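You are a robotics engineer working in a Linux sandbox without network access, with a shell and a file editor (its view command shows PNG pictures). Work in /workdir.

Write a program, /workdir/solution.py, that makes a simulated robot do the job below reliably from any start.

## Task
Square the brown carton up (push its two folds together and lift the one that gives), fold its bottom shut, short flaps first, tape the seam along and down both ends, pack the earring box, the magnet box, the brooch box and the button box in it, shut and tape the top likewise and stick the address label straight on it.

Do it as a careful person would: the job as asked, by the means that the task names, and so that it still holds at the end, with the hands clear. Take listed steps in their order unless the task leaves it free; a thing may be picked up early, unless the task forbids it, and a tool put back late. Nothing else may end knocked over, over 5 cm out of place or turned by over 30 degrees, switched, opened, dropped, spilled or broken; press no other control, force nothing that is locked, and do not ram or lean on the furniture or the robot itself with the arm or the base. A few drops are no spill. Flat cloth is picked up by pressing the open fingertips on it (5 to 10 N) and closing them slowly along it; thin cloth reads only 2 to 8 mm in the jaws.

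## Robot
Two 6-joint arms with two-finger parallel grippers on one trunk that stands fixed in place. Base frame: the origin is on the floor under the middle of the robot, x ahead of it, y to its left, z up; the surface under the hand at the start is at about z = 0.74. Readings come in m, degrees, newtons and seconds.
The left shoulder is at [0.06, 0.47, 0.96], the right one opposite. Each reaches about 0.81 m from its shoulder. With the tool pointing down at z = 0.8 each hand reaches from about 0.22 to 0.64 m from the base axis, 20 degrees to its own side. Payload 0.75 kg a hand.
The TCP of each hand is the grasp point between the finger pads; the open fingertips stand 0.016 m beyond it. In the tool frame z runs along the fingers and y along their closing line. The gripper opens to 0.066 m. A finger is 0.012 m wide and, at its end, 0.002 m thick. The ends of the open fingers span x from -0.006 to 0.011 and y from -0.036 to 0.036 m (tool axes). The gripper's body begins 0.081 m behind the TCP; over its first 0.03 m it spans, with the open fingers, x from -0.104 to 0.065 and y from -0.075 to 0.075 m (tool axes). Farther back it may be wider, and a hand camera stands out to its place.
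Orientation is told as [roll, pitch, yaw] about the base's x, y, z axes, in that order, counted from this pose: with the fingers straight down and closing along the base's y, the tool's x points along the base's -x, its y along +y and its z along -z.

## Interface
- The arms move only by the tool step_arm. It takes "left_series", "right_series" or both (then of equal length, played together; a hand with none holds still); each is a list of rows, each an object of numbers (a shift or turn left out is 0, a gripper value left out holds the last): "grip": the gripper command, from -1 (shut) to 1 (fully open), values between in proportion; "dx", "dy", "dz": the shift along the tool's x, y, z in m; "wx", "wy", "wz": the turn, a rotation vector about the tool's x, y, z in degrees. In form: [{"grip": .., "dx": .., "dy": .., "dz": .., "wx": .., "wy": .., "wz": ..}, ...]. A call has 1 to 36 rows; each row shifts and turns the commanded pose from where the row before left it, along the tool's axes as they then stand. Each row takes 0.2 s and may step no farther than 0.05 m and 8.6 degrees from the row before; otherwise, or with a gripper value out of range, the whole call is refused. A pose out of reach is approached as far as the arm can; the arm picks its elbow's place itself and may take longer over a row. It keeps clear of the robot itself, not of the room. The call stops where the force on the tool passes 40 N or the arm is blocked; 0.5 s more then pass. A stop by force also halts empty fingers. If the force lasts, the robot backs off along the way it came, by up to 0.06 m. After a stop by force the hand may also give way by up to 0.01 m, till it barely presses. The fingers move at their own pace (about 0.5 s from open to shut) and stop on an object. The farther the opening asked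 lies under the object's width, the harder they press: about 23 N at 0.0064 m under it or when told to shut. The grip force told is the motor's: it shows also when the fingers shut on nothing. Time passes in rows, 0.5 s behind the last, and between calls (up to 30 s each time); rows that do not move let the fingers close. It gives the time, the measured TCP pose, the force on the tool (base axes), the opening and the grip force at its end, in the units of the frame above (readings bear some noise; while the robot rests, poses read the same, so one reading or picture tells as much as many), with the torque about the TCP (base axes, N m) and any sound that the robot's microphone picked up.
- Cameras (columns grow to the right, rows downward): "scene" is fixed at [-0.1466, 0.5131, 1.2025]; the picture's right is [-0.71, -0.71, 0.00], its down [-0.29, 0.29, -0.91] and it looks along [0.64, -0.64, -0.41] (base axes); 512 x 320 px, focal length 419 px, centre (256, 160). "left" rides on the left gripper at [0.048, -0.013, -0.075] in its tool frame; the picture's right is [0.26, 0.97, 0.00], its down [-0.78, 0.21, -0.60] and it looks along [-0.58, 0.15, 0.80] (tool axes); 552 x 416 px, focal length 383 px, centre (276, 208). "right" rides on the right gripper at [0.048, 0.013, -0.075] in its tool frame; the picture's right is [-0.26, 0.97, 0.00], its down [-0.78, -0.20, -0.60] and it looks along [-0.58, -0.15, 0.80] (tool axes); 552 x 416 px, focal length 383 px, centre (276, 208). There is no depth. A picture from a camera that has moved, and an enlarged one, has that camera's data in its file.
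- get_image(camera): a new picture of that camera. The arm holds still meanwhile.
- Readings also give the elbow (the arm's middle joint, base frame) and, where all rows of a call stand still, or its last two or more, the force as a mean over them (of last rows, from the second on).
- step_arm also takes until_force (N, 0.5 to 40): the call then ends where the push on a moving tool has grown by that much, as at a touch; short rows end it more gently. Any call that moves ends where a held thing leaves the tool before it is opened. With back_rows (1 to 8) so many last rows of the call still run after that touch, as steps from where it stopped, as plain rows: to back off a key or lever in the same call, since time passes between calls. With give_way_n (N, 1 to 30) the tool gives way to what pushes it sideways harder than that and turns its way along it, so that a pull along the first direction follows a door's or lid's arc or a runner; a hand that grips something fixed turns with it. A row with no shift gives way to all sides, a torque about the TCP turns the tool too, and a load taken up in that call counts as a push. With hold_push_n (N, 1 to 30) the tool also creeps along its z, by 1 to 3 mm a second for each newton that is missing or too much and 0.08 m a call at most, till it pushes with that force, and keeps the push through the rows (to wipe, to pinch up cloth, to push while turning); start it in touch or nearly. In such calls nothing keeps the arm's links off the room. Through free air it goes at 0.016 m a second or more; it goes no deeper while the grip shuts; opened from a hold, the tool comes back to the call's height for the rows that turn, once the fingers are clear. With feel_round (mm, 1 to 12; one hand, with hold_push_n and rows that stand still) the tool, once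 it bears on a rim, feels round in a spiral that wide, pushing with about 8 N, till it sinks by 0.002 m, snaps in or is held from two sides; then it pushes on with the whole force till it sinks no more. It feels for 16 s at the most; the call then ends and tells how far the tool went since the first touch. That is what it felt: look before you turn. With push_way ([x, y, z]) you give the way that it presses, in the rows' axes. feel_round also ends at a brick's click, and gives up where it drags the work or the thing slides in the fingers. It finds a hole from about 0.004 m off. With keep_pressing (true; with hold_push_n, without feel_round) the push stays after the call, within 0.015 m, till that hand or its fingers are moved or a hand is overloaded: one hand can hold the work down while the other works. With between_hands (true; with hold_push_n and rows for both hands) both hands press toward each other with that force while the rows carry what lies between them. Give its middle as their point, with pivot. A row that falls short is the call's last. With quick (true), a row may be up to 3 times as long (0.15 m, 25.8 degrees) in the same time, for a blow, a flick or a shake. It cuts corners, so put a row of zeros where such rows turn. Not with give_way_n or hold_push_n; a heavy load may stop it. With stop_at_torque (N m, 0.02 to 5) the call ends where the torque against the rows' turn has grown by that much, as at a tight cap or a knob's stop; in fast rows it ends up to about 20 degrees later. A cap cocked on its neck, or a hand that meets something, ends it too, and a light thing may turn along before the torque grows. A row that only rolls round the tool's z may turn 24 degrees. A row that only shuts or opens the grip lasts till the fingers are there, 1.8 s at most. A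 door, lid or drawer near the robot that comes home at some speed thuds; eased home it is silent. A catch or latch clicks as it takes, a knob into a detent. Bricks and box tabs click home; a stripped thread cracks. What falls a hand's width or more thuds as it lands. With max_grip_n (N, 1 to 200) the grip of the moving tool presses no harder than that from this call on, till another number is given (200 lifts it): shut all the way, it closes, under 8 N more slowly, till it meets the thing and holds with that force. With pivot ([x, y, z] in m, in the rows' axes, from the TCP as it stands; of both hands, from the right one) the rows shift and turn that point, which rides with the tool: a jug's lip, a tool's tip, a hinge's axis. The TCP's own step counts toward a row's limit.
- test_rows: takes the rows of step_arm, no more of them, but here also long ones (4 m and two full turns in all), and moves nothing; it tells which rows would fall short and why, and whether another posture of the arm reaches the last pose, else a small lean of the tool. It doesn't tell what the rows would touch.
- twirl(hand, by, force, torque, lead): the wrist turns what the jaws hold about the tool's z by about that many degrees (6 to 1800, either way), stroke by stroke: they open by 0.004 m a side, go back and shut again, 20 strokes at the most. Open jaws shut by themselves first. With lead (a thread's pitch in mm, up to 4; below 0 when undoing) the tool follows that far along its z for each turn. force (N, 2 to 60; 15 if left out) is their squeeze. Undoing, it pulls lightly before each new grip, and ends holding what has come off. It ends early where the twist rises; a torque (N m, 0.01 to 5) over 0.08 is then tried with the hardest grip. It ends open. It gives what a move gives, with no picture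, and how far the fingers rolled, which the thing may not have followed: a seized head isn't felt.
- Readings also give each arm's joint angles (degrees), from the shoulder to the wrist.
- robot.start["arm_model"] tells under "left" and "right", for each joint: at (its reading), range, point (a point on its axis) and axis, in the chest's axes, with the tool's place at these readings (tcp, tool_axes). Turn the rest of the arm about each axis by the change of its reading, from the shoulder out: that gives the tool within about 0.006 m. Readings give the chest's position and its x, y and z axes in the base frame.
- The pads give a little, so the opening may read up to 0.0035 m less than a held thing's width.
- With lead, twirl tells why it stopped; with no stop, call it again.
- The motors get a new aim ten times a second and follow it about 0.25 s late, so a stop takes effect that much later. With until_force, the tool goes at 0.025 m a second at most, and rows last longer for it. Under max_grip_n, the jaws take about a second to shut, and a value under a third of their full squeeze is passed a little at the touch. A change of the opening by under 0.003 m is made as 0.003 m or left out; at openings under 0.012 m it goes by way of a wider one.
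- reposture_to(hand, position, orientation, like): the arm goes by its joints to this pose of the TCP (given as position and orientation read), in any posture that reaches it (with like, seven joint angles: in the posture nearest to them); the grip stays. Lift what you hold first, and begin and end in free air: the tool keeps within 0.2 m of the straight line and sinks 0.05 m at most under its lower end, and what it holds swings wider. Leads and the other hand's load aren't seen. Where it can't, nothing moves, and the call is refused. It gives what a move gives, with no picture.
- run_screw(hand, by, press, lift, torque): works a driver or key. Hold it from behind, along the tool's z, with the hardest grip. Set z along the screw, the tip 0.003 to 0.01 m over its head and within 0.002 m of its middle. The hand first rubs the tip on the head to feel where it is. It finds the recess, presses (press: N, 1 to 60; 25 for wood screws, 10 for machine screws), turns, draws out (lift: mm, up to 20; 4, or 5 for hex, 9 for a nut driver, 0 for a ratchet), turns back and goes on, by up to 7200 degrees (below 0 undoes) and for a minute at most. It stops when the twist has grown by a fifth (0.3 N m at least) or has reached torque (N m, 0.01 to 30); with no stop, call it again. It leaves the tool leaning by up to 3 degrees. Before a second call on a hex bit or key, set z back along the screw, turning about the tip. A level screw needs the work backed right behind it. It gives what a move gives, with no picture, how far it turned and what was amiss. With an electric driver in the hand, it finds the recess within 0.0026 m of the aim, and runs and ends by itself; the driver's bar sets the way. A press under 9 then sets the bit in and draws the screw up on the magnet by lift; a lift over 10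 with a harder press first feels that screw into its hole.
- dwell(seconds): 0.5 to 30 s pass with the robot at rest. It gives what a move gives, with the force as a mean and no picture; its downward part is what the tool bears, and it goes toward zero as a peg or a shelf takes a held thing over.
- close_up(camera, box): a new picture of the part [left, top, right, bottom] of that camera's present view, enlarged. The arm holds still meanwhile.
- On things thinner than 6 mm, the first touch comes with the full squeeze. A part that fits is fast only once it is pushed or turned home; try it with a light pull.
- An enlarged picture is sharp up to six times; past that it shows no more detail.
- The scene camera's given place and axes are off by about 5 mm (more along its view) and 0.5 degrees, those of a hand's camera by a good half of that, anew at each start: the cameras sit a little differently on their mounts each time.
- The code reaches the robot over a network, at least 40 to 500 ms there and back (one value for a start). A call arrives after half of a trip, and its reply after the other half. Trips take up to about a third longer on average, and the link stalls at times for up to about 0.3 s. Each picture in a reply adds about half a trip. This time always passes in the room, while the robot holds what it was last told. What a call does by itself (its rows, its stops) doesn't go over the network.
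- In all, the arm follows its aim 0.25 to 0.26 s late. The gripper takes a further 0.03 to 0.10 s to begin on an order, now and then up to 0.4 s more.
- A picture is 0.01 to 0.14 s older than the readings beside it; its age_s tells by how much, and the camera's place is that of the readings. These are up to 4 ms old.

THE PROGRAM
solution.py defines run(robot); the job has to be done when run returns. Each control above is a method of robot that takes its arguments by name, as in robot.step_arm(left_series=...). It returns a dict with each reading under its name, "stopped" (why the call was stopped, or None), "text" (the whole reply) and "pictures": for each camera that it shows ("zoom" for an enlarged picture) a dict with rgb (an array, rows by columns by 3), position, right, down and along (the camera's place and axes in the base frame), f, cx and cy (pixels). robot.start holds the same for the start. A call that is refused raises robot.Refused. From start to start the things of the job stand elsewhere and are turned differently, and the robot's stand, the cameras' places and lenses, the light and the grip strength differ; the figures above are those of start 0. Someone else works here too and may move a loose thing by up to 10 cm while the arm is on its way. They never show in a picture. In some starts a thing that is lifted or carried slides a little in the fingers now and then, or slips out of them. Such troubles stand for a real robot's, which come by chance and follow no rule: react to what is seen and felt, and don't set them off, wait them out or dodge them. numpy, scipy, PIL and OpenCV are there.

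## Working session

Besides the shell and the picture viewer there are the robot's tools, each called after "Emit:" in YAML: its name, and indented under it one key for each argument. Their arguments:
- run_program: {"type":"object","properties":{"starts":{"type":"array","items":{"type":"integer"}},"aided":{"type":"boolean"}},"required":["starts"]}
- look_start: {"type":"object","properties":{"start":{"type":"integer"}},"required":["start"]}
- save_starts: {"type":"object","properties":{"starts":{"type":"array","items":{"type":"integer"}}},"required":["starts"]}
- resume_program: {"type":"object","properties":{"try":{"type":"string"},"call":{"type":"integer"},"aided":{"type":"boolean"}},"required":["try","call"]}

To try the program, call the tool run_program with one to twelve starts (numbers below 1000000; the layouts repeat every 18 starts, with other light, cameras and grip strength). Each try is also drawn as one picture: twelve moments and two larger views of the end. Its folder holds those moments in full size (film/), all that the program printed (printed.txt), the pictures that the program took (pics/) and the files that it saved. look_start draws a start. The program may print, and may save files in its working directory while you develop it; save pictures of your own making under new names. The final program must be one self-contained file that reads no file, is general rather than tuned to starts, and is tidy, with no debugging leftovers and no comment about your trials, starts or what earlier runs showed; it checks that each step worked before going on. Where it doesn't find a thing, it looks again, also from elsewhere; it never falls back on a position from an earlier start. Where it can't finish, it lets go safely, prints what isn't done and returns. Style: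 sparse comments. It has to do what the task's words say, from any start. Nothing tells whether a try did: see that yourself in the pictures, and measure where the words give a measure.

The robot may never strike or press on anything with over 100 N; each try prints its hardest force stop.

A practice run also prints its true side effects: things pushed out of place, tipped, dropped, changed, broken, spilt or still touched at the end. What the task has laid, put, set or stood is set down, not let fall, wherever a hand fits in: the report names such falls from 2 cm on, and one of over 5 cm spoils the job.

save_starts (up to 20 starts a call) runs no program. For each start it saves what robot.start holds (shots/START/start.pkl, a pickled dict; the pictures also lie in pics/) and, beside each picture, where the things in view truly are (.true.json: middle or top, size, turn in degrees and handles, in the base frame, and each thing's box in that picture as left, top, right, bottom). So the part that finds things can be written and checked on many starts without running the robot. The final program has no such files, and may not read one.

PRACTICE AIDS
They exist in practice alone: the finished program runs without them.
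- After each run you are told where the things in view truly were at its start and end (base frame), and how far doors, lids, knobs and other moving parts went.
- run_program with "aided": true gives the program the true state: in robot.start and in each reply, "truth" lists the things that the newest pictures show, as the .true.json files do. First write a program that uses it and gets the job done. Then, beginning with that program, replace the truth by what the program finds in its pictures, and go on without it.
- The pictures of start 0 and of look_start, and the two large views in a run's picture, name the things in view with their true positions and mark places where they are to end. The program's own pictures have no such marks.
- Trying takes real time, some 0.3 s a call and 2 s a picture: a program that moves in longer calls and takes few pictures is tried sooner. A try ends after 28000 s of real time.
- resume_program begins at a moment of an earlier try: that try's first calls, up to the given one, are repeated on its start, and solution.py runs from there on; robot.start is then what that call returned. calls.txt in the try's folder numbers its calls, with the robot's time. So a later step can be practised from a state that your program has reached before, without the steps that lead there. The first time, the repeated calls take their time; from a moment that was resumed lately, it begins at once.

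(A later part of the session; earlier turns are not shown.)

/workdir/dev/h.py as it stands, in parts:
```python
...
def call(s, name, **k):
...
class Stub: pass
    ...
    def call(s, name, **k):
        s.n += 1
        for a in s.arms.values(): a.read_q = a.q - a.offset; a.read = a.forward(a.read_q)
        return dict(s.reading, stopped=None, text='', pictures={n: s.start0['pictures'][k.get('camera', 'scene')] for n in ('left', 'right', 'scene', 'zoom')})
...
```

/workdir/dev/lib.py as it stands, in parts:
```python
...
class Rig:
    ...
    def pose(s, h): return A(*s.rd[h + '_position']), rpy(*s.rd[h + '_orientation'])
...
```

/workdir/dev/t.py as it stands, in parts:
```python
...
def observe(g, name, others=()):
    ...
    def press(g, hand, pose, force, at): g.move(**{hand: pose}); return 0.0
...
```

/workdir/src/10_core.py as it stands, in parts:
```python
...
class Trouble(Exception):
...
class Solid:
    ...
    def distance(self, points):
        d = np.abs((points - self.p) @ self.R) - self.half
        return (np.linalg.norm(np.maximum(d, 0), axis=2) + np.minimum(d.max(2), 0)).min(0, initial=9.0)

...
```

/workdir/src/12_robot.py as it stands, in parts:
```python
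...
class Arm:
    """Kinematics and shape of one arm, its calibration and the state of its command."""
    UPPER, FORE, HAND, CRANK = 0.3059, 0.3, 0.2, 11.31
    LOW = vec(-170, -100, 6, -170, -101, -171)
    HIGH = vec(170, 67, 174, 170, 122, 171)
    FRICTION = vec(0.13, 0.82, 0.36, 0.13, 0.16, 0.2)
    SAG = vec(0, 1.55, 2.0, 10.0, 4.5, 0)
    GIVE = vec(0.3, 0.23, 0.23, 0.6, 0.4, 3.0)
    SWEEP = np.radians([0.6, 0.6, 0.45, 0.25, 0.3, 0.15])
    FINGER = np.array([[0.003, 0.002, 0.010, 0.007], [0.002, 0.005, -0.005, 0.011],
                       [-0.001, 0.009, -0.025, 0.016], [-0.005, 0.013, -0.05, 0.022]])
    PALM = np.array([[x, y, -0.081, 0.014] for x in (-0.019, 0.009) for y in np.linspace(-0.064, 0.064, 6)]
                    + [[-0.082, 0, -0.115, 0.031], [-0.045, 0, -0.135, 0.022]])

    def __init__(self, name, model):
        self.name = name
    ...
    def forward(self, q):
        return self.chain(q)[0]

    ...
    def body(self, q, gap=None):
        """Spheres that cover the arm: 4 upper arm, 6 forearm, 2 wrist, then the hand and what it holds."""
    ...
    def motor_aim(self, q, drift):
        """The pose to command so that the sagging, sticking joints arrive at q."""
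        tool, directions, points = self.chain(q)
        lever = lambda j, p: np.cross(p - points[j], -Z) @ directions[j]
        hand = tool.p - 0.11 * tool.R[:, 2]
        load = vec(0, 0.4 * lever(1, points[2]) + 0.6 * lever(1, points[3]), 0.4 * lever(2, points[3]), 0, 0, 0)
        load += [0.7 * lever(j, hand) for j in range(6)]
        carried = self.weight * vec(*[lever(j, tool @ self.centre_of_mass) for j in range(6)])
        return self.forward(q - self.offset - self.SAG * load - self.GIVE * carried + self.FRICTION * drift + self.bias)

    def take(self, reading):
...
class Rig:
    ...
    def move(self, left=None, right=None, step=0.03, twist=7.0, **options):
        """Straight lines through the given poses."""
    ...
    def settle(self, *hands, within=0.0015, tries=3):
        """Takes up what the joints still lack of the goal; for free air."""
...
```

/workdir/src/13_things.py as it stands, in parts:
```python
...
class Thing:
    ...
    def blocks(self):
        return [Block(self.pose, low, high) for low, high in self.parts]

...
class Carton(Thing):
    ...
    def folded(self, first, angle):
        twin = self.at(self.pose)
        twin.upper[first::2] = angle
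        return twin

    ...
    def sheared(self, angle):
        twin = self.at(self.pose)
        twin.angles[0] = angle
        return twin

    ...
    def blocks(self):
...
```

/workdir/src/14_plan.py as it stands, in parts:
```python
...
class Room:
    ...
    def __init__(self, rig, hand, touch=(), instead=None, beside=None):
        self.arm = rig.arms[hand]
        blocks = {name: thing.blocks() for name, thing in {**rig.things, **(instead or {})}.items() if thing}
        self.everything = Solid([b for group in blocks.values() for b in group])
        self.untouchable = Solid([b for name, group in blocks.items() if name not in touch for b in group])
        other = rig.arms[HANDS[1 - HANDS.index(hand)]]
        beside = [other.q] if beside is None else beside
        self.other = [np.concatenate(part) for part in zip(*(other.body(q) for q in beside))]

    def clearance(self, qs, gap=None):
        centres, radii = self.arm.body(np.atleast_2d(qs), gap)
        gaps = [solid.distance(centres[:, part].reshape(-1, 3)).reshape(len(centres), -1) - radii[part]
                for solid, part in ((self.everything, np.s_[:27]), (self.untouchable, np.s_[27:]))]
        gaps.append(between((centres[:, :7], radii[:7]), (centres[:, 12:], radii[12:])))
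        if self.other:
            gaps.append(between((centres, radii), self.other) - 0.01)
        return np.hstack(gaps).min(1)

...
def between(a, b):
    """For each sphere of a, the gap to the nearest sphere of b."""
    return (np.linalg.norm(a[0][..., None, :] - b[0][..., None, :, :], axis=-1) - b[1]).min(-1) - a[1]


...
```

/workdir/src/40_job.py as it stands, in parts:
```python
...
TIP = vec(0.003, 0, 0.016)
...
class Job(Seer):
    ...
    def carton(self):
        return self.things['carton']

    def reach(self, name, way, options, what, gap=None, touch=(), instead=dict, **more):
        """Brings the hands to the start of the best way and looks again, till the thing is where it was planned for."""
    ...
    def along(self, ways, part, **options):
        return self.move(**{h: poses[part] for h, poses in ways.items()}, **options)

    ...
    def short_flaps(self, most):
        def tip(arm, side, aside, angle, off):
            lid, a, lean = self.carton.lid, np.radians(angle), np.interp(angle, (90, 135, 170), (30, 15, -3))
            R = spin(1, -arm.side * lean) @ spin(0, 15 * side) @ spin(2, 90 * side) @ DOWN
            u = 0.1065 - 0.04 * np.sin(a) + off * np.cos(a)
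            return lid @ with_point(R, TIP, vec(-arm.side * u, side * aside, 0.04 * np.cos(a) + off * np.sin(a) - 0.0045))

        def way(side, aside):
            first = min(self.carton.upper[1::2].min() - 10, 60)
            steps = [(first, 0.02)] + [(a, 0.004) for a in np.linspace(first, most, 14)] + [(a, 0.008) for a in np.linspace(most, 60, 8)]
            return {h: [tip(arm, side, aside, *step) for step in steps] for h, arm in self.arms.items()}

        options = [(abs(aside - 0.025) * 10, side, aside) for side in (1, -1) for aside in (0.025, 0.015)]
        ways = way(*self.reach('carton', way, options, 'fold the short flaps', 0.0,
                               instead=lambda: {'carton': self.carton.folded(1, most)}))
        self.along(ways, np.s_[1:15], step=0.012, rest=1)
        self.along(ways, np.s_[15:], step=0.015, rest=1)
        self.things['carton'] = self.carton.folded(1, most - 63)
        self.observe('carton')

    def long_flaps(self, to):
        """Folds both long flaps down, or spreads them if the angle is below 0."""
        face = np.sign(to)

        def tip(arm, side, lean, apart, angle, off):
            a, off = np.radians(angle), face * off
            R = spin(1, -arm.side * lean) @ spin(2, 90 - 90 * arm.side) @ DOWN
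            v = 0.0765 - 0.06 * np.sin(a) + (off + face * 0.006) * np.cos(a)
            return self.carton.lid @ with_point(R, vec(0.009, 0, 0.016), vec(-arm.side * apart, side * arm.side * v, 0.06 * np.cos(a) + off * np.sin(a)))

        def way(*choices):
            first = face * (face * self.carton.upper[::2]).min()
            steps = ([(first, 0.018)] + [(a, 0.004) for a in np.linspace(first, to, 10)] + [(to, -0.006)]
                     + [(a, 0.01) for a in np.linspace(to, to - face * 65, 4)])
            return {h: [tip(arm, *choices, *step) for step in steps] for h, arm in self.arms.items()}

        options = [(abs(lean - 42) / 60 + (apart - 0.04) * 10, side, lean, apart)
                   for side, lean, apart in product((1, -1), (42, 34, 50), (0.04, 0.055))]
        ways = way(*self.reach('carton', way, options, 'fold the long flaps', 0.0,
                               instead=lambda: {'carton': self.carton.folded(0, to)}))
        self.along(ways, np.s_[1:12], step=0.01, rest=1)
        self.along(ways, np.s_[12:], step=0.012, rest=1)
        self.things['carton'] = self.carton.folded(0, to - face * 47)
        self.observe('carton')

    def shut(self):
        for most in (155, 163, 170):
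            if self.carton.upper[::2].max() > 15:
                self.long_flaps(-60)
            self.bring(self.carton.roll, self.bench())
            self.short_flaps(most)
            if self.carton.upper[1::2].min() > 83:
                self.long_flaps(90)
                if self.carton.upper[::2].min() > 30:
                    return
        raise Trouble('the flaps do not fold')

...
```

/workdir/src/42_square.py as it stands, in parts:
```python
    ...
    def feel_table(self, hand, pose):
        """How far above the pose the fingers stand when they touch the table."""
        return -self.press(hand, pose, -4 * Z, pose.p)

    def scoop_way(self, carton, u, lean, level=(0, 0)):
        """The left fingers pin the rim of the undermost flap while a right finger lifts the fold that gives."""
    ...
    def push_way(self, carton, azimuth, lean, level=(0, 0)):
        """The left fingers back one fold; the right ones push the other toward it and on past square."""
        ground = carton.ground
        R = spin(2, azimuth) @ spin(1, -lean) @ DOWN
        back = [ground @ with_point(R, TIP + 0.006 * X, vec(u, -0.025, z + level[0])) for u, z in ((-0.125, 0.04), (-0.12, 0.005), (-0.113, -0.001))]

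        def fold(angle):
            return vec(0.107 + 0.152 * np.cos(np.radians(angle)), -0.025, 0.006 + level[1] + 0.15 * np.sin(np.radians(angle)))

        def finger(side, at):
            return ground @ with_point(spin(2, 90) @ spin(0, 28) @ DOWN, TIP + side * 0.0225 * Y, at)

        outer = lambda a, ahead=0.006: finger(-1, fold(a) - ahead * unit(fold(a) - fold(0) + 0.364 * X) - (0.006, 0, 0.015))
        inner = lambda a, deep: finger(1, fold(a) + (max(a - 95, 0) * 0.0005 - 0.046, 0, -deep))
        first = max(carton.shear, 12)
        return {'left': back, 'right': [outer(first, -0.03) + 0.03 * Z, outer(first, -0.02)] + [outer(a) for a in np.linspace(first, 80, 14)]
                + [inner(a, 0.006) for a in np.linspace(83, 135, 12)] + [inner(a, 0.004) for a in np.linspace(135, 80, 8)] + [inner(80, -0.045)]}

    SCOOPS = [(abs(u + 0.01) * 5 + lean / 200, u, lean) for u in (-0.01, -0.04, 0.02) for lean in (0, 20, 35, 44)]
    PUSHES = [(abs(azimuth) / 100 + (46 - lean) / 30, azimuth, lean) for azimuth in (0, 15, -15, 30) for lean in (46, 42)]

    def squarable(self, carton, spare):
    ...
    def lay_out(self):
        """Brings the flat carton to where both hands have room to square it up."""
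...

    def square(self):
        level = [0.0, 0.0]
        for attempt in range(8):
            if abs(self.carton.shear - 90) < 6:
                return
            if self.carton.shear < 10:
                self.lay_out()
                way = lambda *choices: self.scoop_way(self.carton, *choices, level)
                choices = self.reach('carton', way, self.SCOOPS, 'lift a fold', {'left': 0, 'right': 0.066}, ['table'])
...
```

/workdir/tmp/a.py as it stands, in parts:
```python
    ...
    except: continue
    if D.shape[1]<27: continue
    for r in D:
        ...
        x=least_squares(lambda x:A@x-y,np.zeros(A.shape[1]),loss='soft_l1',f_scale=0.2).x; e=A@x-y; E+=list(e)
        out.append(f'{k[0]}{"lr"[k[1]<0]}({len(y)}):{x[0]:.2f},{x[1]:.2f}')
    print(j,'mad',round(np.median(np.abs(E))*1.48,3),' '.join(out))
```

```bash
cd /workdir && sed -i 's/"lr"\[k\[1\]<0\]/"lr"[int(k[1]<0)]/; s/if D.shape\[1\]<27: continue/if D.shape[1]<27: D=np.c_[D,np.zeros((len(D),27-D.shape[1]))]/' tmp/a.py && head -1 runs/045_start0/lag.txt | wc -w; python3 tmp/a.py | tail -6
```

```text
26
1 mad 0.156 0r(15):-1.92,0.94 0l(107):-1.99,1.01 1r(11):-2.02,1.04 1l(11):-2.00,0.91 2r(11):-2.16,1.06 2l(11):-2.00,0.96 3r(11):-2.03,1.05 3l(11):-2.09,1.02 4r(11):-2.13,1.15 4l(11):-1.99,0.96 5r(11):-1.99,1.04 5l(11):-2.03,1.15 6r(11):-2.33,1.10 6l(11):-2.07,1.00 7r(11):-2.12,1.05 7l(11):-2.14,0.91 8r(11):-1.93,0.96 8l(11):-2.01,0.91 9r(11):-2.00,0.94 9l(11):-2.05,0.94 10r(11):-2.17,1.11 10l(11):-1.99,0.90 11r(11):-2.07,1.10 11l(11):-2.08,0.96 12r(11):-1.97,0.93 12l(11):-2.07,0.98 13r(11):-1.91,0.83 13l(11):-2.19,1.07 14r(11):-1.91,0.98 14l(11):-2.04,1.09 15r(11):-2.22,1.04 15l(11):-2.17,1.01 16r(11):-1.93,0.95 16l(11):-2.16,0.93 17r(11):-2.25,1.15 17l(11):-2.04,0.90
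2 mad 0.191 0r(15):-1.06,0.47 0l(98):-0.14,0.31 1r(11):-1.26,0.37 1l(11):-1.33,0.56 2r(11):-0.49,0.38 2l(11):-0.97,0.41 3r(11):-1.23,0.53 3l(11):-0.73,0.38 4r(11):-1.03,0.32 4l(11):-1.15,0.51 5r(11):-1.43,0.57 5l(11):-1.05,0.44 6r(11):-1.04,0.45 6l(11):-1.12,0.56 7r(11):-0.97,0.28 7l(11):-0.74,0.41 8r(11):-1.03,0.37 8l(11):-0.90,0.36 9r(11):-1.03,0.44 9l(11):-0.64,0.26 10r(11):-1.00,0.50 10l(11):-0.76,0.31 11r(11):-0.84,0.42 11l(11):-0.71,0.31 12r(11):-0.90,0.46 12l(11):-0.93,0.35 13r(11):-1.04,0.32 13l(11):-0.46,0.40 14r(11):-0.85,0.28 14l(11):-1.21,0.46 15r(11):-0.81,0.40 15l(11):-0.77,0.35 16r(11):-0.95,0.39 16l(11):-0.42,0.35 17r(11):-1.13,0.45 17l(11):-0.33,0.20
3 mad 0.17 0r(15):-0.05,0.24 0l(108):-0.03,0.06 1r(11):0.05,0.17 1l(11):-0.10,0.01 2r(11):0.05,0.29 2l(11):-0.02,0.22 3r(11):-0.01,0.10 3l(11):-0.03,0.08 4r(11):-0.06,0.18 4l(11):0.18,0.29 5r(11):0.10,0.15 5l(11):-0.05,-0.01 6r(11):-0.07,0.21 6l(11):-0.01,0.11 7r(11):0.01,0.19 7l(11):0.08,0.14 8r(11):-0.02,0.13 8l(11):0.21,0.23 9r(11):-0.03,0.18 9l(11):0.16,0.28 10r(11):-0.02,0.15 10l(11):0.16,0.22 11r(11):0.09,0.21 11l(11):-0.16,0.01 12r(11):0.08,0.29 12l(11):0.04,0.13 13r(11):-0.15,0.16 13l(11):-0.07,0.09 14r(11):-0.06,0.17 14l(11):0.09,0.21 15r(11):0.08,0.09 15l(11):0.07,0.23 16r(11):-0.09,0.10 16l(11):0.10,0.18 17r(11):0.03,0.05 17l(11):-0.12,0.05
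4 mad 0.181 0r(15):-0.07,0.15 0l(108):-0.20,0.20 1r(11):0.04,0.09 1l(11):0.00,0.17 2r(11):-0.20,0.21 2l(11):-0.06,0.25 3r(11):-0.00,0.21 3l(11):-0.07,0.25 4r(11):-0.02,0.16 4l(11):-0.07,0.18 5r(11):0.09,0.20 5l(11):-0.07,0.31 6r(11):0.02,0.26 6l(11):-0.00,0.20 7r(11):-0.06,0.19 7l(11):-0.06,0.18 8r(11):-0.04,0.16 8l(11):-0.05,0.22 9r(11):-0.02,0.18 9l(11):-0.10,0.21 10r(11):0.01,0.25 10l(11):-0.03,0.25 11r(11):-0.09,0.13 11l(11):-0.04,0.27 12r(11):-0.06,0.18 12l(11):0.03,0.17 13r(11):0.03,0.06 13l(11):-0.03,0.22 14r(11):-0.15,0.21 14l(11):0.04,0.27 15r(11):0.03,0.04 15l(11):-0.10,0.08 16r(11):0.03,0.19 16l(11):-0.10,0.23 17r(11):-0.06,0.21 17l(11):-0.03,0.25
5 mad 0.228 0r(14):-0.01,0.22 0l(108):0.01,0.13 1r(11):-0.08,0.15 1l(11):0.12,0.20 2r(11):-0.10,0.25 2l(11):0.07,0.06 3r(11):0.02,0.24 3l(11):-0.00,0.22 4r(11):0.07,0.28 4l(11):-0.01,-0.01 5r(11):-0.10,0.14 5l(11):0.03,0.12 6r(11):0.06,0.27 6l(11):0.21,0.09 7r(11):-0.04,0.21 7l(11):-0.06,0.08 8r(11):-0.04,0.27 8l(11):-0.18,0.34 9r(11):0.02,0.16 9l(11):-0.01,0.17 10r(11):0.07,0.37 10l(11):-0.07,0.31 11r(11):-0.20,0.14 11l(11):0.21,0.17 12r(11):0.02,0.27 12l(11):0.05,0.12 13r(11):0.03,0.34 13l(11):0.25,0.12 14r(11):-0.05,0.23 14l(11):-0.10,0.22 15r(11):-0.13,0.17 15l(11):-0.05,0.04 16r(11):0.00,0.35 16l(11):0.09,0.14 17r(11):-0.15,-0.01 17l(11):0.31,0.02
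0 mad 0.101 0r(15):0.04,0.14 0l(98):0.06,0.09 1r(11):-0.01,0.18 1l(11):0.11,0.15 2r(11):0.07,0.17 2l(11):-0.05,0.15 3r(11):0.00,0.12 3l(11):0.02,0.16 4r(11):0.03,0.19 4l(11):-0.00,0.19 5r(11):0.00,0.18 5l(11):0.04,0.16 6r(11):0.03,0.12 6l(11):0.09,0.14 7r(11):-0.03,0.15 7l(11):-0.04,0.16 8r(11):-0.00,0.20 8l(11):-0.02,0.24 9r(11):-0.01,0.16 9l(11):-0.06,0.22 10r(11):0.01,0.15 10l(11):0.05,0.19 11r(11):-0.05,0.18 11l(11):0.07,0.19 12r(11):-0.01,0.23 12l(11):0.03,0.14 13r(11):-0.04,0.14 13l(11):-0.04,0.10 14r(11):0.06,0.14 14l(11):-0.00,0.15 15r(11):-0.04,0.13 15l(11):-0.04,0.19 16r(11):-0.03,0.13 16l(11):0.01,0.13 17r(11):-0.02,0.13 17l(11):0.14,0.13
```

```bash
cd /workdir && python3 - <<'E'
import re
p='src/12_robot.py'; s=open(p).read()
s=s.replace("""    FRICTION = vec(0.13, 0.82, 0.36, 0.13, 0.16, 0.2)
    SAG = vec(0, 1.55, 2.0, 10.0, 4.5, 0)
""","""    FRICTION, BINDING = vec(0.14, 0.38, 0.38, 0.14, 0.18, 0.19), vec(0, 1.05, 0, 0, 0, 0)
    SAG = vec(0, 2.05, 0.8, 7.0, 2.5, 0)
""")
s=s.replace("""        return self.forward(q - self.offset - self.SAG * load - self.GIVE * carried + self.FRICTION * drift + self.bias)
""","""        friction = self.FRICTION + self.BINDING * np.abs(load + 0.11 * carried)
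        return self.forward(q - self.offset - self.SAG * load - self.GIVE * carried + friction * drift + self.bias)
""")
open(p,'w').write(s)
p='src/14_plan.py'; s=open(p).read()
s=s.replace("""        self.other = [np.concatenate(part) for part in zip(*(other.body(q) for q in beside))]
""","""        self.others = [[np.concatenate(part) for part in zip(*(other.body(q - offset) for q in beside))] for offset in (0, other.offset)]
        self.trunk = Solid(blocks['robot'])
""")
s=s.replace("""        if self.other:
            gaps.append(between((centres, radii), self.other) - 0.01)
""","""        # The robot guards itself by its readings, so those need room as well.
        read = self.arm.body(np.atleast_2d(qs) - self.arm.offset, gap)[0]
        gaps.append(self.trunk.distance(read[:, 7:27].reshape(-1, 3)).reshape(len(read), -1) - radii[7:27] + 0.004)
        gaps += [between((mine, radii), other) - 0.008 for mine, other in zip((centres, read), self.others) if other]
""")
open(p,'w').write(s)
E
dev/go clear_0 "world(g); steps(g,'square','stand',0)" && dev/dry
```

```text
== square 91
#91 slide the flat carton: [] {'r': (36, 38), 'l': (7, 11)} 0.0s
#99 slide the flat carton: [] {'r': (35, 38)} 0.0s
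#104 lift a fold: [-0.01, 20] {'l': (12, 10), 'r': (36, 36)} 0.1s
#116 push the folds together: [0, 46] {'l': (14, 14), 'r': (37, 36)} 0.0s
== stand 125
#125 move the carton: [(0.425, -0.03, -88), 10, 0, 0.0] {'l': (11, 18), 'r': (21, 23)} 0.0s
dry ok
```

Emit:
resume_program:
  try: "054_start0"
  call: 91
  aided: true

```text
start 0: the program ran to its end; ended at 278 s after 67 calls; force stops 0; side effects: none; picture: runs/057_start0/film.png
truly, at the start (base frame, m): brown carton middle [0.439, -0.115, 0.742], turned -90.0 degrees; earring box middle [0.343, 0.064, 0.753], turned 35.0 degrees; brown carton inside top [0.397, -0.115, 0.818], turned -90.0 degrees; magnet box middle [0.44, 0.181, 0.755], turned -123.0 degrees; brooch box middle [0.465, 0.057, 0.752], turned 2.0 degrees; button box middle [0.318, 0.231, 0.754], turned -91.0 degrees; address label middle [0.595, 0.182, 0.815], turned -108.0 degrees; brown carton back bottom flap middle [0.353, -0.265, 0.751], turned to 0.0 degrees (shut 90.0, open 0.0); brown carton front bottom flap middle [0.353, -0.115, 0.742], turned to 0.0 degrees (shut 90.0, open 0.0); brown carton left bottom flap middle [0.357, -0.085, 0.748], turned to 0.0 degrees (shut 90.0, open 0.0); brown carton back wall middle [0.439, -0.265, 0.751], turned to 178.0 degrees (shut 90.0, open 0.0); brown carton left wall middle [0.439, -0.085, 0.748], turned to 2.0 degrees (shut 90.0, open 0.0); brown carton right bottom flap middle [0.357, -0.295, 0.744], turned to -0.0 degrees (shut 90.0, open 0.0); brown carton back top flap middle [0.525, -0.265, 0.751], turned to 0.0 degrees (shut 90.0, open 0.0); brown carton front top flap middle [0.526, -0.115, 0.742], turned to 0.0 degrees (shut 90.0, open 0.0); brown carton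 left top flap middle [0.522, -0.085, 0.748], turned to 0.0 degrees (shut 90.0, open 0.0)
truly, at the end (base frame, m): brown carton middle [0.455, -0.103, 0.742], turned -89.0 degrees; earring box middle [0.388, 0.329, 0.753], turned 90.0 degrees; magnet box middle [0.295, 0.327, 0.755], turned -1.0 degrees; brooch box middle [0.478, 0.302, 0.752], turned 178.0 degrees; button box middle [0.318, 0.231, 0.754], turned -91.0 degrees; address label middle [0.595, 0.182, 0.815], turned -108.0 degrees; brown carton back wall middle [0.455, -0.132, 0.893], turned to 101.0 degrees (shut 90.0, open 0.0); brown carton back bottom flap middle [0.369, -0.133, 0.893], turned to 0.0 degrees (shut 90.0, open 0.0); brown carton right wall middle [0.456, -0.224, 0.817], turned to 79.0 degrees (shut 90.0, open 0.0); brown carton right bottom flap middle [0.374, -0.226, 0.817], turned to 0.0 degrees (shut 90.0, open 0.0); brown carton left wall middle [0.453, -0.011, 0.818], turned to 79.0 degrees (shut 90.0, open 0.0); brown carton left bottom flap middle [0.371, -0.012, 0.818], turned to 0.0 degrees (shut 90.0, open 0.0); brown carton back top flap middle [0.541, -0.131, 0.893], turned to 0.0 degrees (shut 90.0, open 0.0); brown carton right top flap middle [0.539, -0.223, 0.817], turned to 0.0 degrees (shut 90.0, open 0.0); brown carton left top flap middle [0.536, -0.01, 0.818], turned to 0.0 degrees (shut 90.0, open 0.0); label feeder middle [0.62, 0.174, 0.777], turned -108.0 degrees
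truly, parts that move: brown carton back bottom flap turns from 90 (shut) to 0 (open) degrees: 0 at the start, 0 to 0 on the way, 0 at the end; brown carton front bottom flap turns from 90 (shut) to 0 (open) degrees: 0 at the start, -0.1 to 0 on the way, 0 at the end; brown carton left bottom flap turns from 90 (shut) to 0 (open) degrees: 0 at the start, 0 to 0 on the way, 0 at the end; brown carton back wall turns from 90 (shut) to 0 (open) degrees: 178 at the start, 45 to 178 on the way, 101 at the end; brown carton left wall turns from 90 (shut) to 0 (open) degrees: 2 at the start, 2 to 135 on the way, 79 at the end; brown carton right bottom flap turns from 90 (shut) to 0 (open) degrees: -0 at the start, -0 to -0 on the way, 0 at the end; brown carton back top flap turns from 90 (shut) to 0 (open) degrees: 0 at the start, 0 to 0 on the way, 0 at the end; brown carton front top flap turns from 90 (shut) to 0 (open) degrees: 0 at the start, 0 to 0 on the way, 0 at the end
```

```bash
cd /workdir && cat $(dev/L)/log.txt | cut -c1-250; tail -5 $(dev/L)/printed.txt
```

```text
== square 91
#91 slide the flat carton: [] {'r': (36, 38), 'l': (7, 11)} 0.0s
   #97 carton [ 0.439 -0.19   0.746] yaw -90.1 roll 90 ang [2 0 0 0 0 0 0 0 0] moved 0
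   #107 carton [ 0.437 -0.19   0.746] yaw -91.3 roll 90 ang [2 0 0 0 0 0 0 0 0] moved 9
#107 slide the flat carton: [] {'r': (34, 37)} 0.0s
   #111 carton [ 0.437 -0.19   0.746] yaw -91.3 roll 90 ang [2 0 0 0 0 0 0 0 0] moved 0
   #118 carton [ 0.449 -0.184  0.746] yaw -89.7 roll 90 ang [2 0 0 0 0 0 0 0 0] moved 5
#118 lift a fold: [-0.04, 0] {'l': (4, 9), 'r': (34, 23)} 0.0s
   #123 carton [ 0.449 -0.184  0.746] yaw -89.7 roll 90 ang [2 0 0 0 0 0 0 0 0] moved 0
   #142 carton [ 0.449 -0.181  0.759] yaw -89.4 roll 90 ang [12  0  0  0  0  0  0  0  0] moved 8
#142 push the folds together: [0, 46] {'l': (17, 14), 'r': (37, 36)} 0.0s
   #148 carton [ 0.449 -0.181  0.759] yaw -89.5 roll 90 ang [12  0  0  0  0  0  0  0  0] moved 0
   #158 carton [ 0.455 -0.118  0.818] yaw -89.2 roll 90 ang [79  0  0  0  0  0  0  0  0] moved 22
  WHY push the folds together (0.0, 0, 46) left m 17 [-40  50  85 -74  34 109] q5 34 (14, 'robot', 0, '3/4') | m 17 [-40  50  85 106 -34 -71] q5 34 (14, 'robot', 0, '3/4')
  WHY push the folds together (0.0, 0, 46) right m 36 [36 31 90 32 46 15] q5 46 (-15, 'carton', 13, '30/40') | m -8 [  20   15  103 -148  -56 -178] q5 46 (-15, 'carton', 13, '30/40')
  WHY push the folds together (0.133, 0, 42) left m 17 [-41  50  83 -64  33  99] q5 33 (14, 'robot', 0, '3/4') | m 17 [-41  50  83 116 -33 -81] q5 33 (14, 'robot', 0, '3/4')
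  WHY push the folds together (0.133, 0, 42) right m 36 [36 31 90 32 46 15] q5 46 (-15, 'carton', 13, '30/40') | m -8 [  20   15  103 -148  -56 -178] q5 46 (-15, 'carton', 13, '30/40')
  WHY push the folds together (0.15, 15, 46) left m 20 [-44  47  92 -92  21 115] q5 21 (15, 'robot', 0, '3/4') | m 20 [-44  47  92  88 -21 -65] q5 21 (15, 'robot', 0, '3/4')
  WHY push the folds together (0.15, 15, 46) right m 36 [36 31 90 32 46 15] q5 46 (-15, 'carton', 13, '30/40') | m -8 [  20   15  103 -148  -56 -178] q5 46 (-15, 'carton', 13, '30/40')
TROUBLE no way to push the folds together
MARK trouble call 158 057_start0
```

```bash
cd /workdir && cp ck/trouble.pkl ck/sq79_0.pkl && dev/go sq79_0 "
g.observe('carton')
for hold in (3, 10, 28):
    c=g.carton; push=g.push_way(c,0,46)['right']
    g.move(right=[push[-1], push[-2]], step=0.015); g.move(right=push[16:28], step=0.015, rest=2)
    g.observe('carton'); show(g,'right'); g.call('dwell', seconds=hold); show(g,'right')
    g.move(right=push[28:], step=0.015, rest=1)
    g.observe('carton')
g.call('dwell', seconds=30); g.observe('carton')
mark(g,'sq_0')" && dev/dry
```

```text
dry ok
```

Emit:
resume_program:
  try: "057_start0"
  call: 158
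  aided: true

```text
start 0: the program ran to its end; ended at 391 s after 37 calls; force stops 0; side effects: none; picture: runs/058_start0/film.png
truly, at the start (base frame, m): brown carton middle [0.439, -0.115, 0.742], turned -90.0 degrees; earring box middle [0.343, 0.064, 0.753], turned 35.0 degrees; brown carton inside top [0.397, -0.115, 0.818], turned -90.0 degrees; magnet box middle [0.44, 0.181, 0.755], turned -123.0 degrees; brooch box middle [0.465, 0.057, 0.752], turned 2.0 degrees; button box middle [0.318, 0.231, 0.754], turned -91.0 degrees; address label middle [0.595, 0.182, 0.815], turned -108.0 degrees; brown carton back bottom flap middle [0.353, -0.265, 0.751], turned to 0.0 degrees (shut 90.0, open 0.0); brown carton front bottom flap middle [0.353, -0.115, 0.742], turned to 0.0 degrees (shut 90.0, open 0.0); brown carton left bottom flap middle [0.357, -0.085, 0.748], turned to 0.0 degrees (shut 90.0, open 0.0); brown carton back wall middle [0.439, -0.265, 0.751], turned to 178.0 degrees (shut 90.0, open 0.0); brown carton left wall middle [0.439, -0.085, 0.748], turned to 2.0 degrees (shut 90.0, open 0.0); brown carton right bottom flap middle [0.357, -0.295, 0.744], turned to -0.0 degrees (shut 90.0, open 0.0); brown carton back top flap middle [0.525, -0.265, 0.751], turned to 0.0 degrees (shut 90.0, open 0.0); brown carton front top flap middle [0.526, -0.115, 0.742], turned to 0.0 degrees (shut 90.0, open 0.0); brown carton left top flap middle [0.522, -0.085, 0.748], turned to 0.0 degrees (shut 90.0, open 0.0)
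truly, at the end (base frame, m): brown carton middle [0.463, -0.087, 0.742], turned -89.0 degrees; earring box middle [0.388, 0.329, 0.753], turned 90.0 degrees; brown carton inside top [0.421, -0.087, 0.818], turned -89.0 degrees; magnet box middle [0.295, 0.327, 0.755], turned -1.0 degrees; brooch box middle [0.478, 0.302, 0.752], turned 178.0 degrees; button box middle [0.318, 0.231, 0.754], turned -91.0 degrees; address label middle [0.595, 0.182, 0.815], turned -108.0 degrees; brown carton left wall middle [0.462, 0.017, 0.819], turned to 87.5 degrees (shut 90.0, open 0.0); brown carton left bottom flap middle [0.38, 0.016, 0.819], turned to 0.0 degrees (shut 90.0, open 0.0); brown carton back wall middle [0.464, -0.093, 0.895], turned to 92.5 degrees (shut 90.0, open 0.0); brown carton right wall middle [0.465, -0.197, 0.819], turned to 87.5 degrees (shut 90.0, open 0.0); brown carton right bottom flap middle [0.382, -0.198, 0.818], turned to 0.0 degrees (shut 90.0, open 0.0); brown carton back bottom flap middle [0.377, -0.094, 0.895], turned to 0.0 degrees (shut 90.0, open 0.0); brown carton left top flap middle [0.545, 0.018, 0.819], turned to 0.0 degrees (shut 90.0, open 0.0); brown carton right top flap middle [0.547, -0.196, 0.818], turned to 0.0 degrees (shut 90.0, open 0.0); brown carton back top flap middle [0.55, -0.092, 0.895], turned to 0.0 degrees (shut 90.0, open 0.0)
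truly, parts that move: brown carton back bottom flap turns from 90 (shut) to 0 (open) degrees: 0 at the start, 0 to 0 on the way, 0 at the end; brown carton front bottom flap turns from 90 (shut) to 0 (open) degrees: 0 at the start, -0.1 to 0.2 on the way, 0.2 at the end; brown carton left bottom flap turns from 90 (shut) to 0 (open) degrees: 0 at the start, 0 to 0 on the way, 0 at the end; brown carton back wall turns from 90 (shut) to 0 (open) degrees: 178 at the start, 45 to 178 on the way, 92.5 at the end; brown carton left wall turns from 90 (shut) to 0 (open) degrees: 2 at the start, 2 to 135 on the way, 87.5 at the end; brown carton right bottom flap turns from 90 (shut) to 0 (open) degrees: -0 at the start, -0 to -0 on the way, 0 at the end; brown carton back top flap turns from 90 (shut) to 0 (open) degrees: 0 at the start, 0 to 0 on the way, 0 at the end; brown carton front top flap turns from 90 (shut) to 0 (open) degrees: 0 at the start, 0 to 0 on the way, 0 at the end
```

```bash
cd /workdir && cat $(dev/L)/log.txt | cut -c1-250; tail -5 $(dev/L)/printed.txt
```

```text
   #161 carton [ 0.455 -0.118  0.818] yaw -89.2 roll 90 ang [79  0  0  0  0  0  0  0  0] moved 0
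   #166 carton [ 0.456 -0.047  0.796] yaw -89.3 roll 90 ang [135   0   0   0   0   0   0   0   0] moved 138
#166 r [ 0.434 -0.104  0.857] err [1.2 0.4 7.3] [ 0.5 -0.4 -0.3] F [-9. -8. 10.] gap 0.0452 q [35 30 91 32 49 14]
#167 r [ 0.435 -0.103  0.857] err [1.9 1.4 7.3] [ 0.6 -0.4 -0.4] F [-6. -7.  7.] gap 0.0456 q [35 31 91 33 49 14]
   #171 carton [ 0.458 -0.102  0.819] yaw -89.4 roll 90 ang [87  0  0  0  0  0  0  0  0] moved 112
   #176 carton [ 0.46  -0.04   0.796] yaw -89.2 roll 90 ang [135   0   0   0   0   0   0   0   0] moved 119
#176 r [ 0.438 -0.098  0.857] err [2.  2.2 7.7] [ 0.5 -0.5 -0.4] F [-10. -10.  10.] gap 0.0449 q [36 31 89 32 49 15]
#177 r [ 0.438 -0.096  0.857] err [2.9 4.  7.8] [ 0.7 -0.5 -0.4] F [-5. -6.  8.] gap 0.0452 q [36 32 89 32 49 15]
   #181 carton [ 0.461 -0.095  0.819] yaw -89.3 roll 90 ang [88  0  0  0  0  0  0  0  0] moved 111
   #186 carton [ 0.462 -0.035  0.796] yaw -89.2 roll 90 ang [135   0   0   0   0   0   0   0   0] moved 116
#186 r [ 0.44  -0.092  0.857] err [1.8 1.5 7.6] [ 0.5 -0.4 -0.4] F [ -8. -10.   9.] gap 0.0452 q [36 32 87 31 49 16]
#187 r [ 0.442 -0.09   0.857] err [3.2 3.9 7.5] [ 0.7 -0.7 -0.5] F [-3. -2.  8.] gap 0.0449 q [36 33 87 32 49 16]
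   #191 carton [ 0.463 -0.09   0.819] yaw -89.4 roll 90 ang [88  0  0  0  0  0  0  0  0] moved 111
   #195 carton [ 0.463 -0.09   0.819] yaw -89.4 roll 90 ang [88  0  0  0  0  0  0  0  0] moved 0
MARK sq_0 call 195 058_start0
```

```bash
cd /workdir && python3 - <<'E'
p='src/42_square.py'; s=open(p).read()
old=s[s.index("        first = max(carton.shear, 12)"):s.index("    SCOOPS =")]
new='''        first = max(carton.shear, 12)
        over = [inner(a, 0.006) for a in np.linspace(83, 135, 12)] + [inner(a, 0.004) for a in np.linspace(135, 80, 8)] + [inner(80, -0.045)]
        if first > 70:
            return {'right': [inner(first, -0.045), inner(first, 0.004)] + over}
        return {'left': back, 'right': [outer(first, -0.03) + 0.03 * Z, outer(first, -0.02)] + [outer(a) for a in np.linspace(first, 80, 14)] + over}

'''
s=s.replace(old,new)
old=s[s.index("    def square(self):"):]
new='''    def lift_fold(self, level):
        self.lay_out()
        way = lambda *choices: self.scoop_way(self.carton, *choices, level)
        choices = self.reach('carton', way, self.SCOOPS, 'lift a fold', {'left': 0, 'right': 0.066}, ['table'])
        for k, hand in enumerate(HANDS):
            level[k] += self.feel_table(hand, way(*choices)[hand][1])
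        pin, scoop = way(*choices).values()
        self.move(left=pin[2] + 0.006 * Z, right=scoop[2] + 0.006 * Z)
        self.move(left=pin[2], right=scoop[2], rest=1)
        self.settle(*HANDS, within=0.001)
        self.move(left=pin[3], step=0.005, rest=1)
        self.press('left', pin[3] - 0.003 * Z, -9 * Z, pin[3] @ TIP)
        self.move(right=scoop[3], step=0.005, rest=1)
        self.move(right=scoop[4:], step=0.012, rest=1)
        self.move(left=[pin[2] + 0.008 * Z, pin[0]], rest=1)
        self.things['carton'] = self.carton.sheared(15)

    def push_folds(self, level):
        way = lambda *choices: self.push_way(self.carton, *choices, level)
        ways = way(*self.reach('carton', way, self.PUSHES, 'push the folds together', {'left': 0, 'right': 0.045}, ['table'],
                               lambda: {'carton': self.carton.sheared(min(self.carton.shear, 12))}))
        back, push = ways.get('left'), ways['right']
        self.move(left=back and back[1:], right=[push[1]] * 2, step=0.01, rest=1)
        self.move(right=push[2:-20], step=0.015, rest=1)
        self.things['carton'] = self.carton.sheared(135)
        if back:
            self.move(left=[back[1] + 0.01 * Z, back[0] - 0.12 * self.carton.pose.R[:, 0] + 0.02 * Z])
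        self.move(right=push[-20:-9], step=0.015, rest=1)
        self.call('dwell', seconds=5)
        self.move(right=push[-9:], step=0.015, rest=1)
        self.things['carton'] = self.carton.sheared(88)

    def square(self):
        level = [0.0, 0.0]
        for attempt in range(9):
            if abs(self.carton.shear - 90) < 3 + attempt:
                return
            (self.lift_fold if self.carton.shear < 8 else self.push_folds)(level)
            self.observe('carton')
        raise Trouble('the carton does not square up')
'''
s=s.replace(old,new)
open(p,'w').write(s)
p='src/40_job.py'; s=open(p).read()
s=s.replace("""        self.along(ways, np.s_[1:15], step=0.012, rest=1)
""","""        self.along(ways, np.s_[1:15], step=0.012, rest=1)
        self.call('dwell', seconds=4)
""").replace("self.carton.folded(1, most - 63)","self.carton.folded(1, most - 50)")
s=s.replace("""        self.along(ways, np.s_[1:12], step=0.01, rest=1)
""","""        self.along(ways, np.s_[1:12], step=0.01, rest=1)
        self.call('dwell', seconds=4)
""").replace("for most in (155, 163, 170):","for most in (148, 160, 170):")
open(p,'w').write(s)
E
dev/go sq_0 "steps(g,'stand','shut',0)" && dev/dry
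```

```text
== stand 195
#195 move the carton: [(0.425, -0.03, -88), 10, 0, 0.0] {'l': (13, 19), 'r': (19, 23)} 0.0s
== shut 209
#209 fold the short flaps: [1, 0.025] {'l': (30, 7), 'r': (39, 7)} 0.1s
#223 fold the long flaps: [1, 42, 0.04] {'l': (16, 20), 'r': (44, 39)} 0.0s
dry ok
```

Emit:
resume_program:
  try: "058_start0"
  call: 195
  aided: true

```text
start 0: the program ran to its end; ended at 518 s after 71 calls; force stops 0; side effects: none; picture: runs/059_start0/film.png
truly, at the start (base frame, m): brown carton middle [0.439, -0.115, 0.742], turned -90.0 degrees; earring box middle [0.343, 0.064, 0.753], turned 35.0 degrees; brown carton inside top [0.397, -0.115, 0.818], turned -90.0 degrees; magnet box middle [0.44, 0.181, 0.755], turned -123.0 degrees; brooch box middle [0.465, 0.057, 0.752], turned 2.0 degrees; button box middle [0.318, 0.231, 0.754], turned -91.0 degrees; address label middle [0.595, 0.182, 0.815], turned -108.0 degrees; brown carton back bottom flap middle [0.353, -0.265, 0.751], turned to 0.0 degrees (shut 90.0, open 0.0); brown carton front bottom flap middle [0.353, -0.115, 0.742], turned to 0.0 degrees (shut 90.0, open 0.0); brown carton left bottom flap middle [0.357, -0.085, 0.748], turned to 0.0 degrees (shut 90.0, open 0.0); brown carton back wall middle [0.439, -0.265, 0.751], turned to 178.0 degrees (shut 90.0, open 0.0); brown carton left wall middle [0.439, -0.085, 0.748], turned to 2.0 degrees (shut 90.0, open 0.0); brown carton right bottom flap middle [0.357, -0.295, 0.744], turned to -0.0 degrees (shut 90.0, open 0.0); brown carton back top flap middle [0.525, -0.265, 0.751], turned to 0.0 degrees (shut 90.0, open 0.0); brown carton front top flap middle [0.526, -0.115, 0.742], turned to 0.0 degrees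 (shut 90.0, open 0.0); brown carton left top flap middle [0.522, -0.085, 0.748], turned to 0.0 degrees (shut 90.0, open 0.0)
truly, at the end (base frame, m): brown carton middle [0.345, -0.034, 0.864], turned -97.0 degrees; earring box middle [0.388, 0.329, 0.753], turned 90.0 degrees; magnet box middle [0.295, 0.327, 0.755], turned -1.0 degrees; brooch box middle [0.478, 0.302, 0.752], turned 178.0 degrees; button box middle [0.318, 0.231, 0.754], turned -91.0 degrees; address label middle [0.595, 0.182, 0.815], turned -108.0 degrees; brown carton front bottom flap middle [0.374, -0.038, 0.937], turned to 49.7 degrees (shut 90.0, open 0.0); brown carton back bottom flap middle [0.469, -0.045, 0.936], turned to 51.6 degrees (shut 90.0, open 0.0); brown carton right bottom flap middle [0.413, -0.11, 0.908], turned to 90.8 degrees (shut 90.0, open 0.0); brown carton left bottom flap middle [0.431, 0.026, 0.909], turned to 88.1 degrees (shut 90.0, open 0.0); brown carton back wall middle [0.498, -0.049, 0.864], turned to 88.7 degrees (shut 90.0, open 0.0); brown carton left wall middle [0.435, 0.064, 0.864], turned to 91.3 degrees (shut 90.0, open 0.0); brown carton front top flap middle [0.346, -0.034, 0.778], turned to 1.2 degrees (shut 90.0, open 0.0); brown carton left top flap middle [0.435, 0.064, 0.782], turned to 0.0 degrees (shut 90.0, open 0.0); carton leaflet middle [0.715, -0.162, 0.873], turned -86.0 degrees; label feeder middle [0.62, 0.174, 0.777], turned -108.0 degrees
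truly, parts that move: brown carton back bottom flap turns from 90 (shut) to 0 (open) degrees: 0 at the start, 0 to 90.3 on the way, 51.6 at the end; brown carton front bottom flap turns from 90 (shut) to 0 (open) degrees: 0 at the start, 0 to 87.8 on the way, 49.7 at the end; brown carton left bottom flap turns from 90 (shut) to 0 (open) degrees: 0 at the start, 0 to 146 on the way, 88.1 at the end; brown carton back wall turns from 90 (shut) to 0 (open) degrees: 178 at the start, 45 to 178 on the way, 88.7 at the end; brown carton left wall turns from 90 (shut) to 0 (open) degrees: 2 at the start, 2 to 135 on the way, 91.3 at the end; brown carton right bottom flap turns from 90 (shut) to 0 (open) degrees: -0 at the start, -0 to 151.8 on the way, 90.8 at the end; brown carton back top flap turns from 90 (shut) to 0 (open) degrees: 0 at the start, 0 to 1.7 on the way, 0.2 at the end; brown carton front top flap turns from 90 (shut) to 0 (open) degrees: 0 at the start, -0.9 to 1.6 on the way, 1.2 at the end
```

```bash
cd /workdir && cat $(dev/L)/log.txt | cut -c1-250; tail -5 $(dev/L)/printed.txt
```

```text
== stand 195
#195 move the carton: [(0.425, -0.03, -88), 10, 0, 0.0] {'l': (13, 19), 'r': (19, 23)} 0.0s
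   #208 carton [ 0.464 -0.09   0.819] yaw -89.4 roll 90 ang [88  0  0  0  0  0  0  0  0] moved 0
   #216 carton [ 0.425 -0.035  0.864] yaw -88.4 roll 0 ang [89  0  0  0  0 -1  0  2  0] moved 7
MARK stand_0 call 216 059_start0
== shut 216
#216 fold the short flaps: [1, 0.025] {'l': (29, 7), 'r': (40, 7)} 0.1s
   #229 carton [ 0.425 -0.035  0.864] yaw -88.4 roll -0 ang [89  0  0  0  0 -1  0  2  0] moved 0
   #239 carton [ 0.426 -0.039  0.864] yaw -88.8 roll -0 ang [89  0 80  0 80 -1  0  2  0] moved 5
#239 fold the short flaps: [1, 0.025] {'l': (26, 4), 'r': (38, 4)} 0.1s
   #244 carton [ 0.426 -0.039  0.864] yaw -88.8 roll -0 ang [89  0 80  0 80 -1  0  2  0] moved 0
   #252 carton [ 0.425 -0.039  0.864] yaw -88.6 roll 0 ang [88  0 91  0 88 -1  0  2  0] moved 1
#252 fold the long flaps: [-1, 42, 0.04] {'l': (37, 34), 'r': (28, 30)} 0.0s
   #257 carton [ 0.426 -0.039  0.864] yaw -88.6 roll 0 ang [88  0 91  0 88  2  0  0  0] moved 0
   #266 carton [ 0.422 -0.042  0.863] yaw -96.9 roll -0 ang [91 50 91 52 88  1  0  0  0] moved 19
MARK shut_0 call 266 059_start0
```

```bash
cd /workdir && sed -i 's/for most in (148, 160, 170):/for most in (160, 166, 172):/; s/folded(1, most - 50)/folded(1, most - 70)/; s/to - face \* 47)/to - face * 40)/' src/40_job.py && dev/go shut_0 "steps(g,'seal','seal',0)" && dev/dry
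```

```text
== seal 266
#266 move the carton: [(0.445, -0.1, -51), 58, 0, 0.0] {'l': (32, 31), 'r': (15, 31)} 0.1s
#274 pick the tape gun up: [0] {'r': (16, 6)} 0.0s
  WHY tape the seam (0,) right m -12 [ 85  61  12 -62 101  11] q5 46 (29, 'robot', 0, '25/47') | m -72 [  85   59   12 -243 -101  189] q5 46 (29, 'robot', 0, '25/47')
TROUBLE no way to tape the seam
dry ok
```

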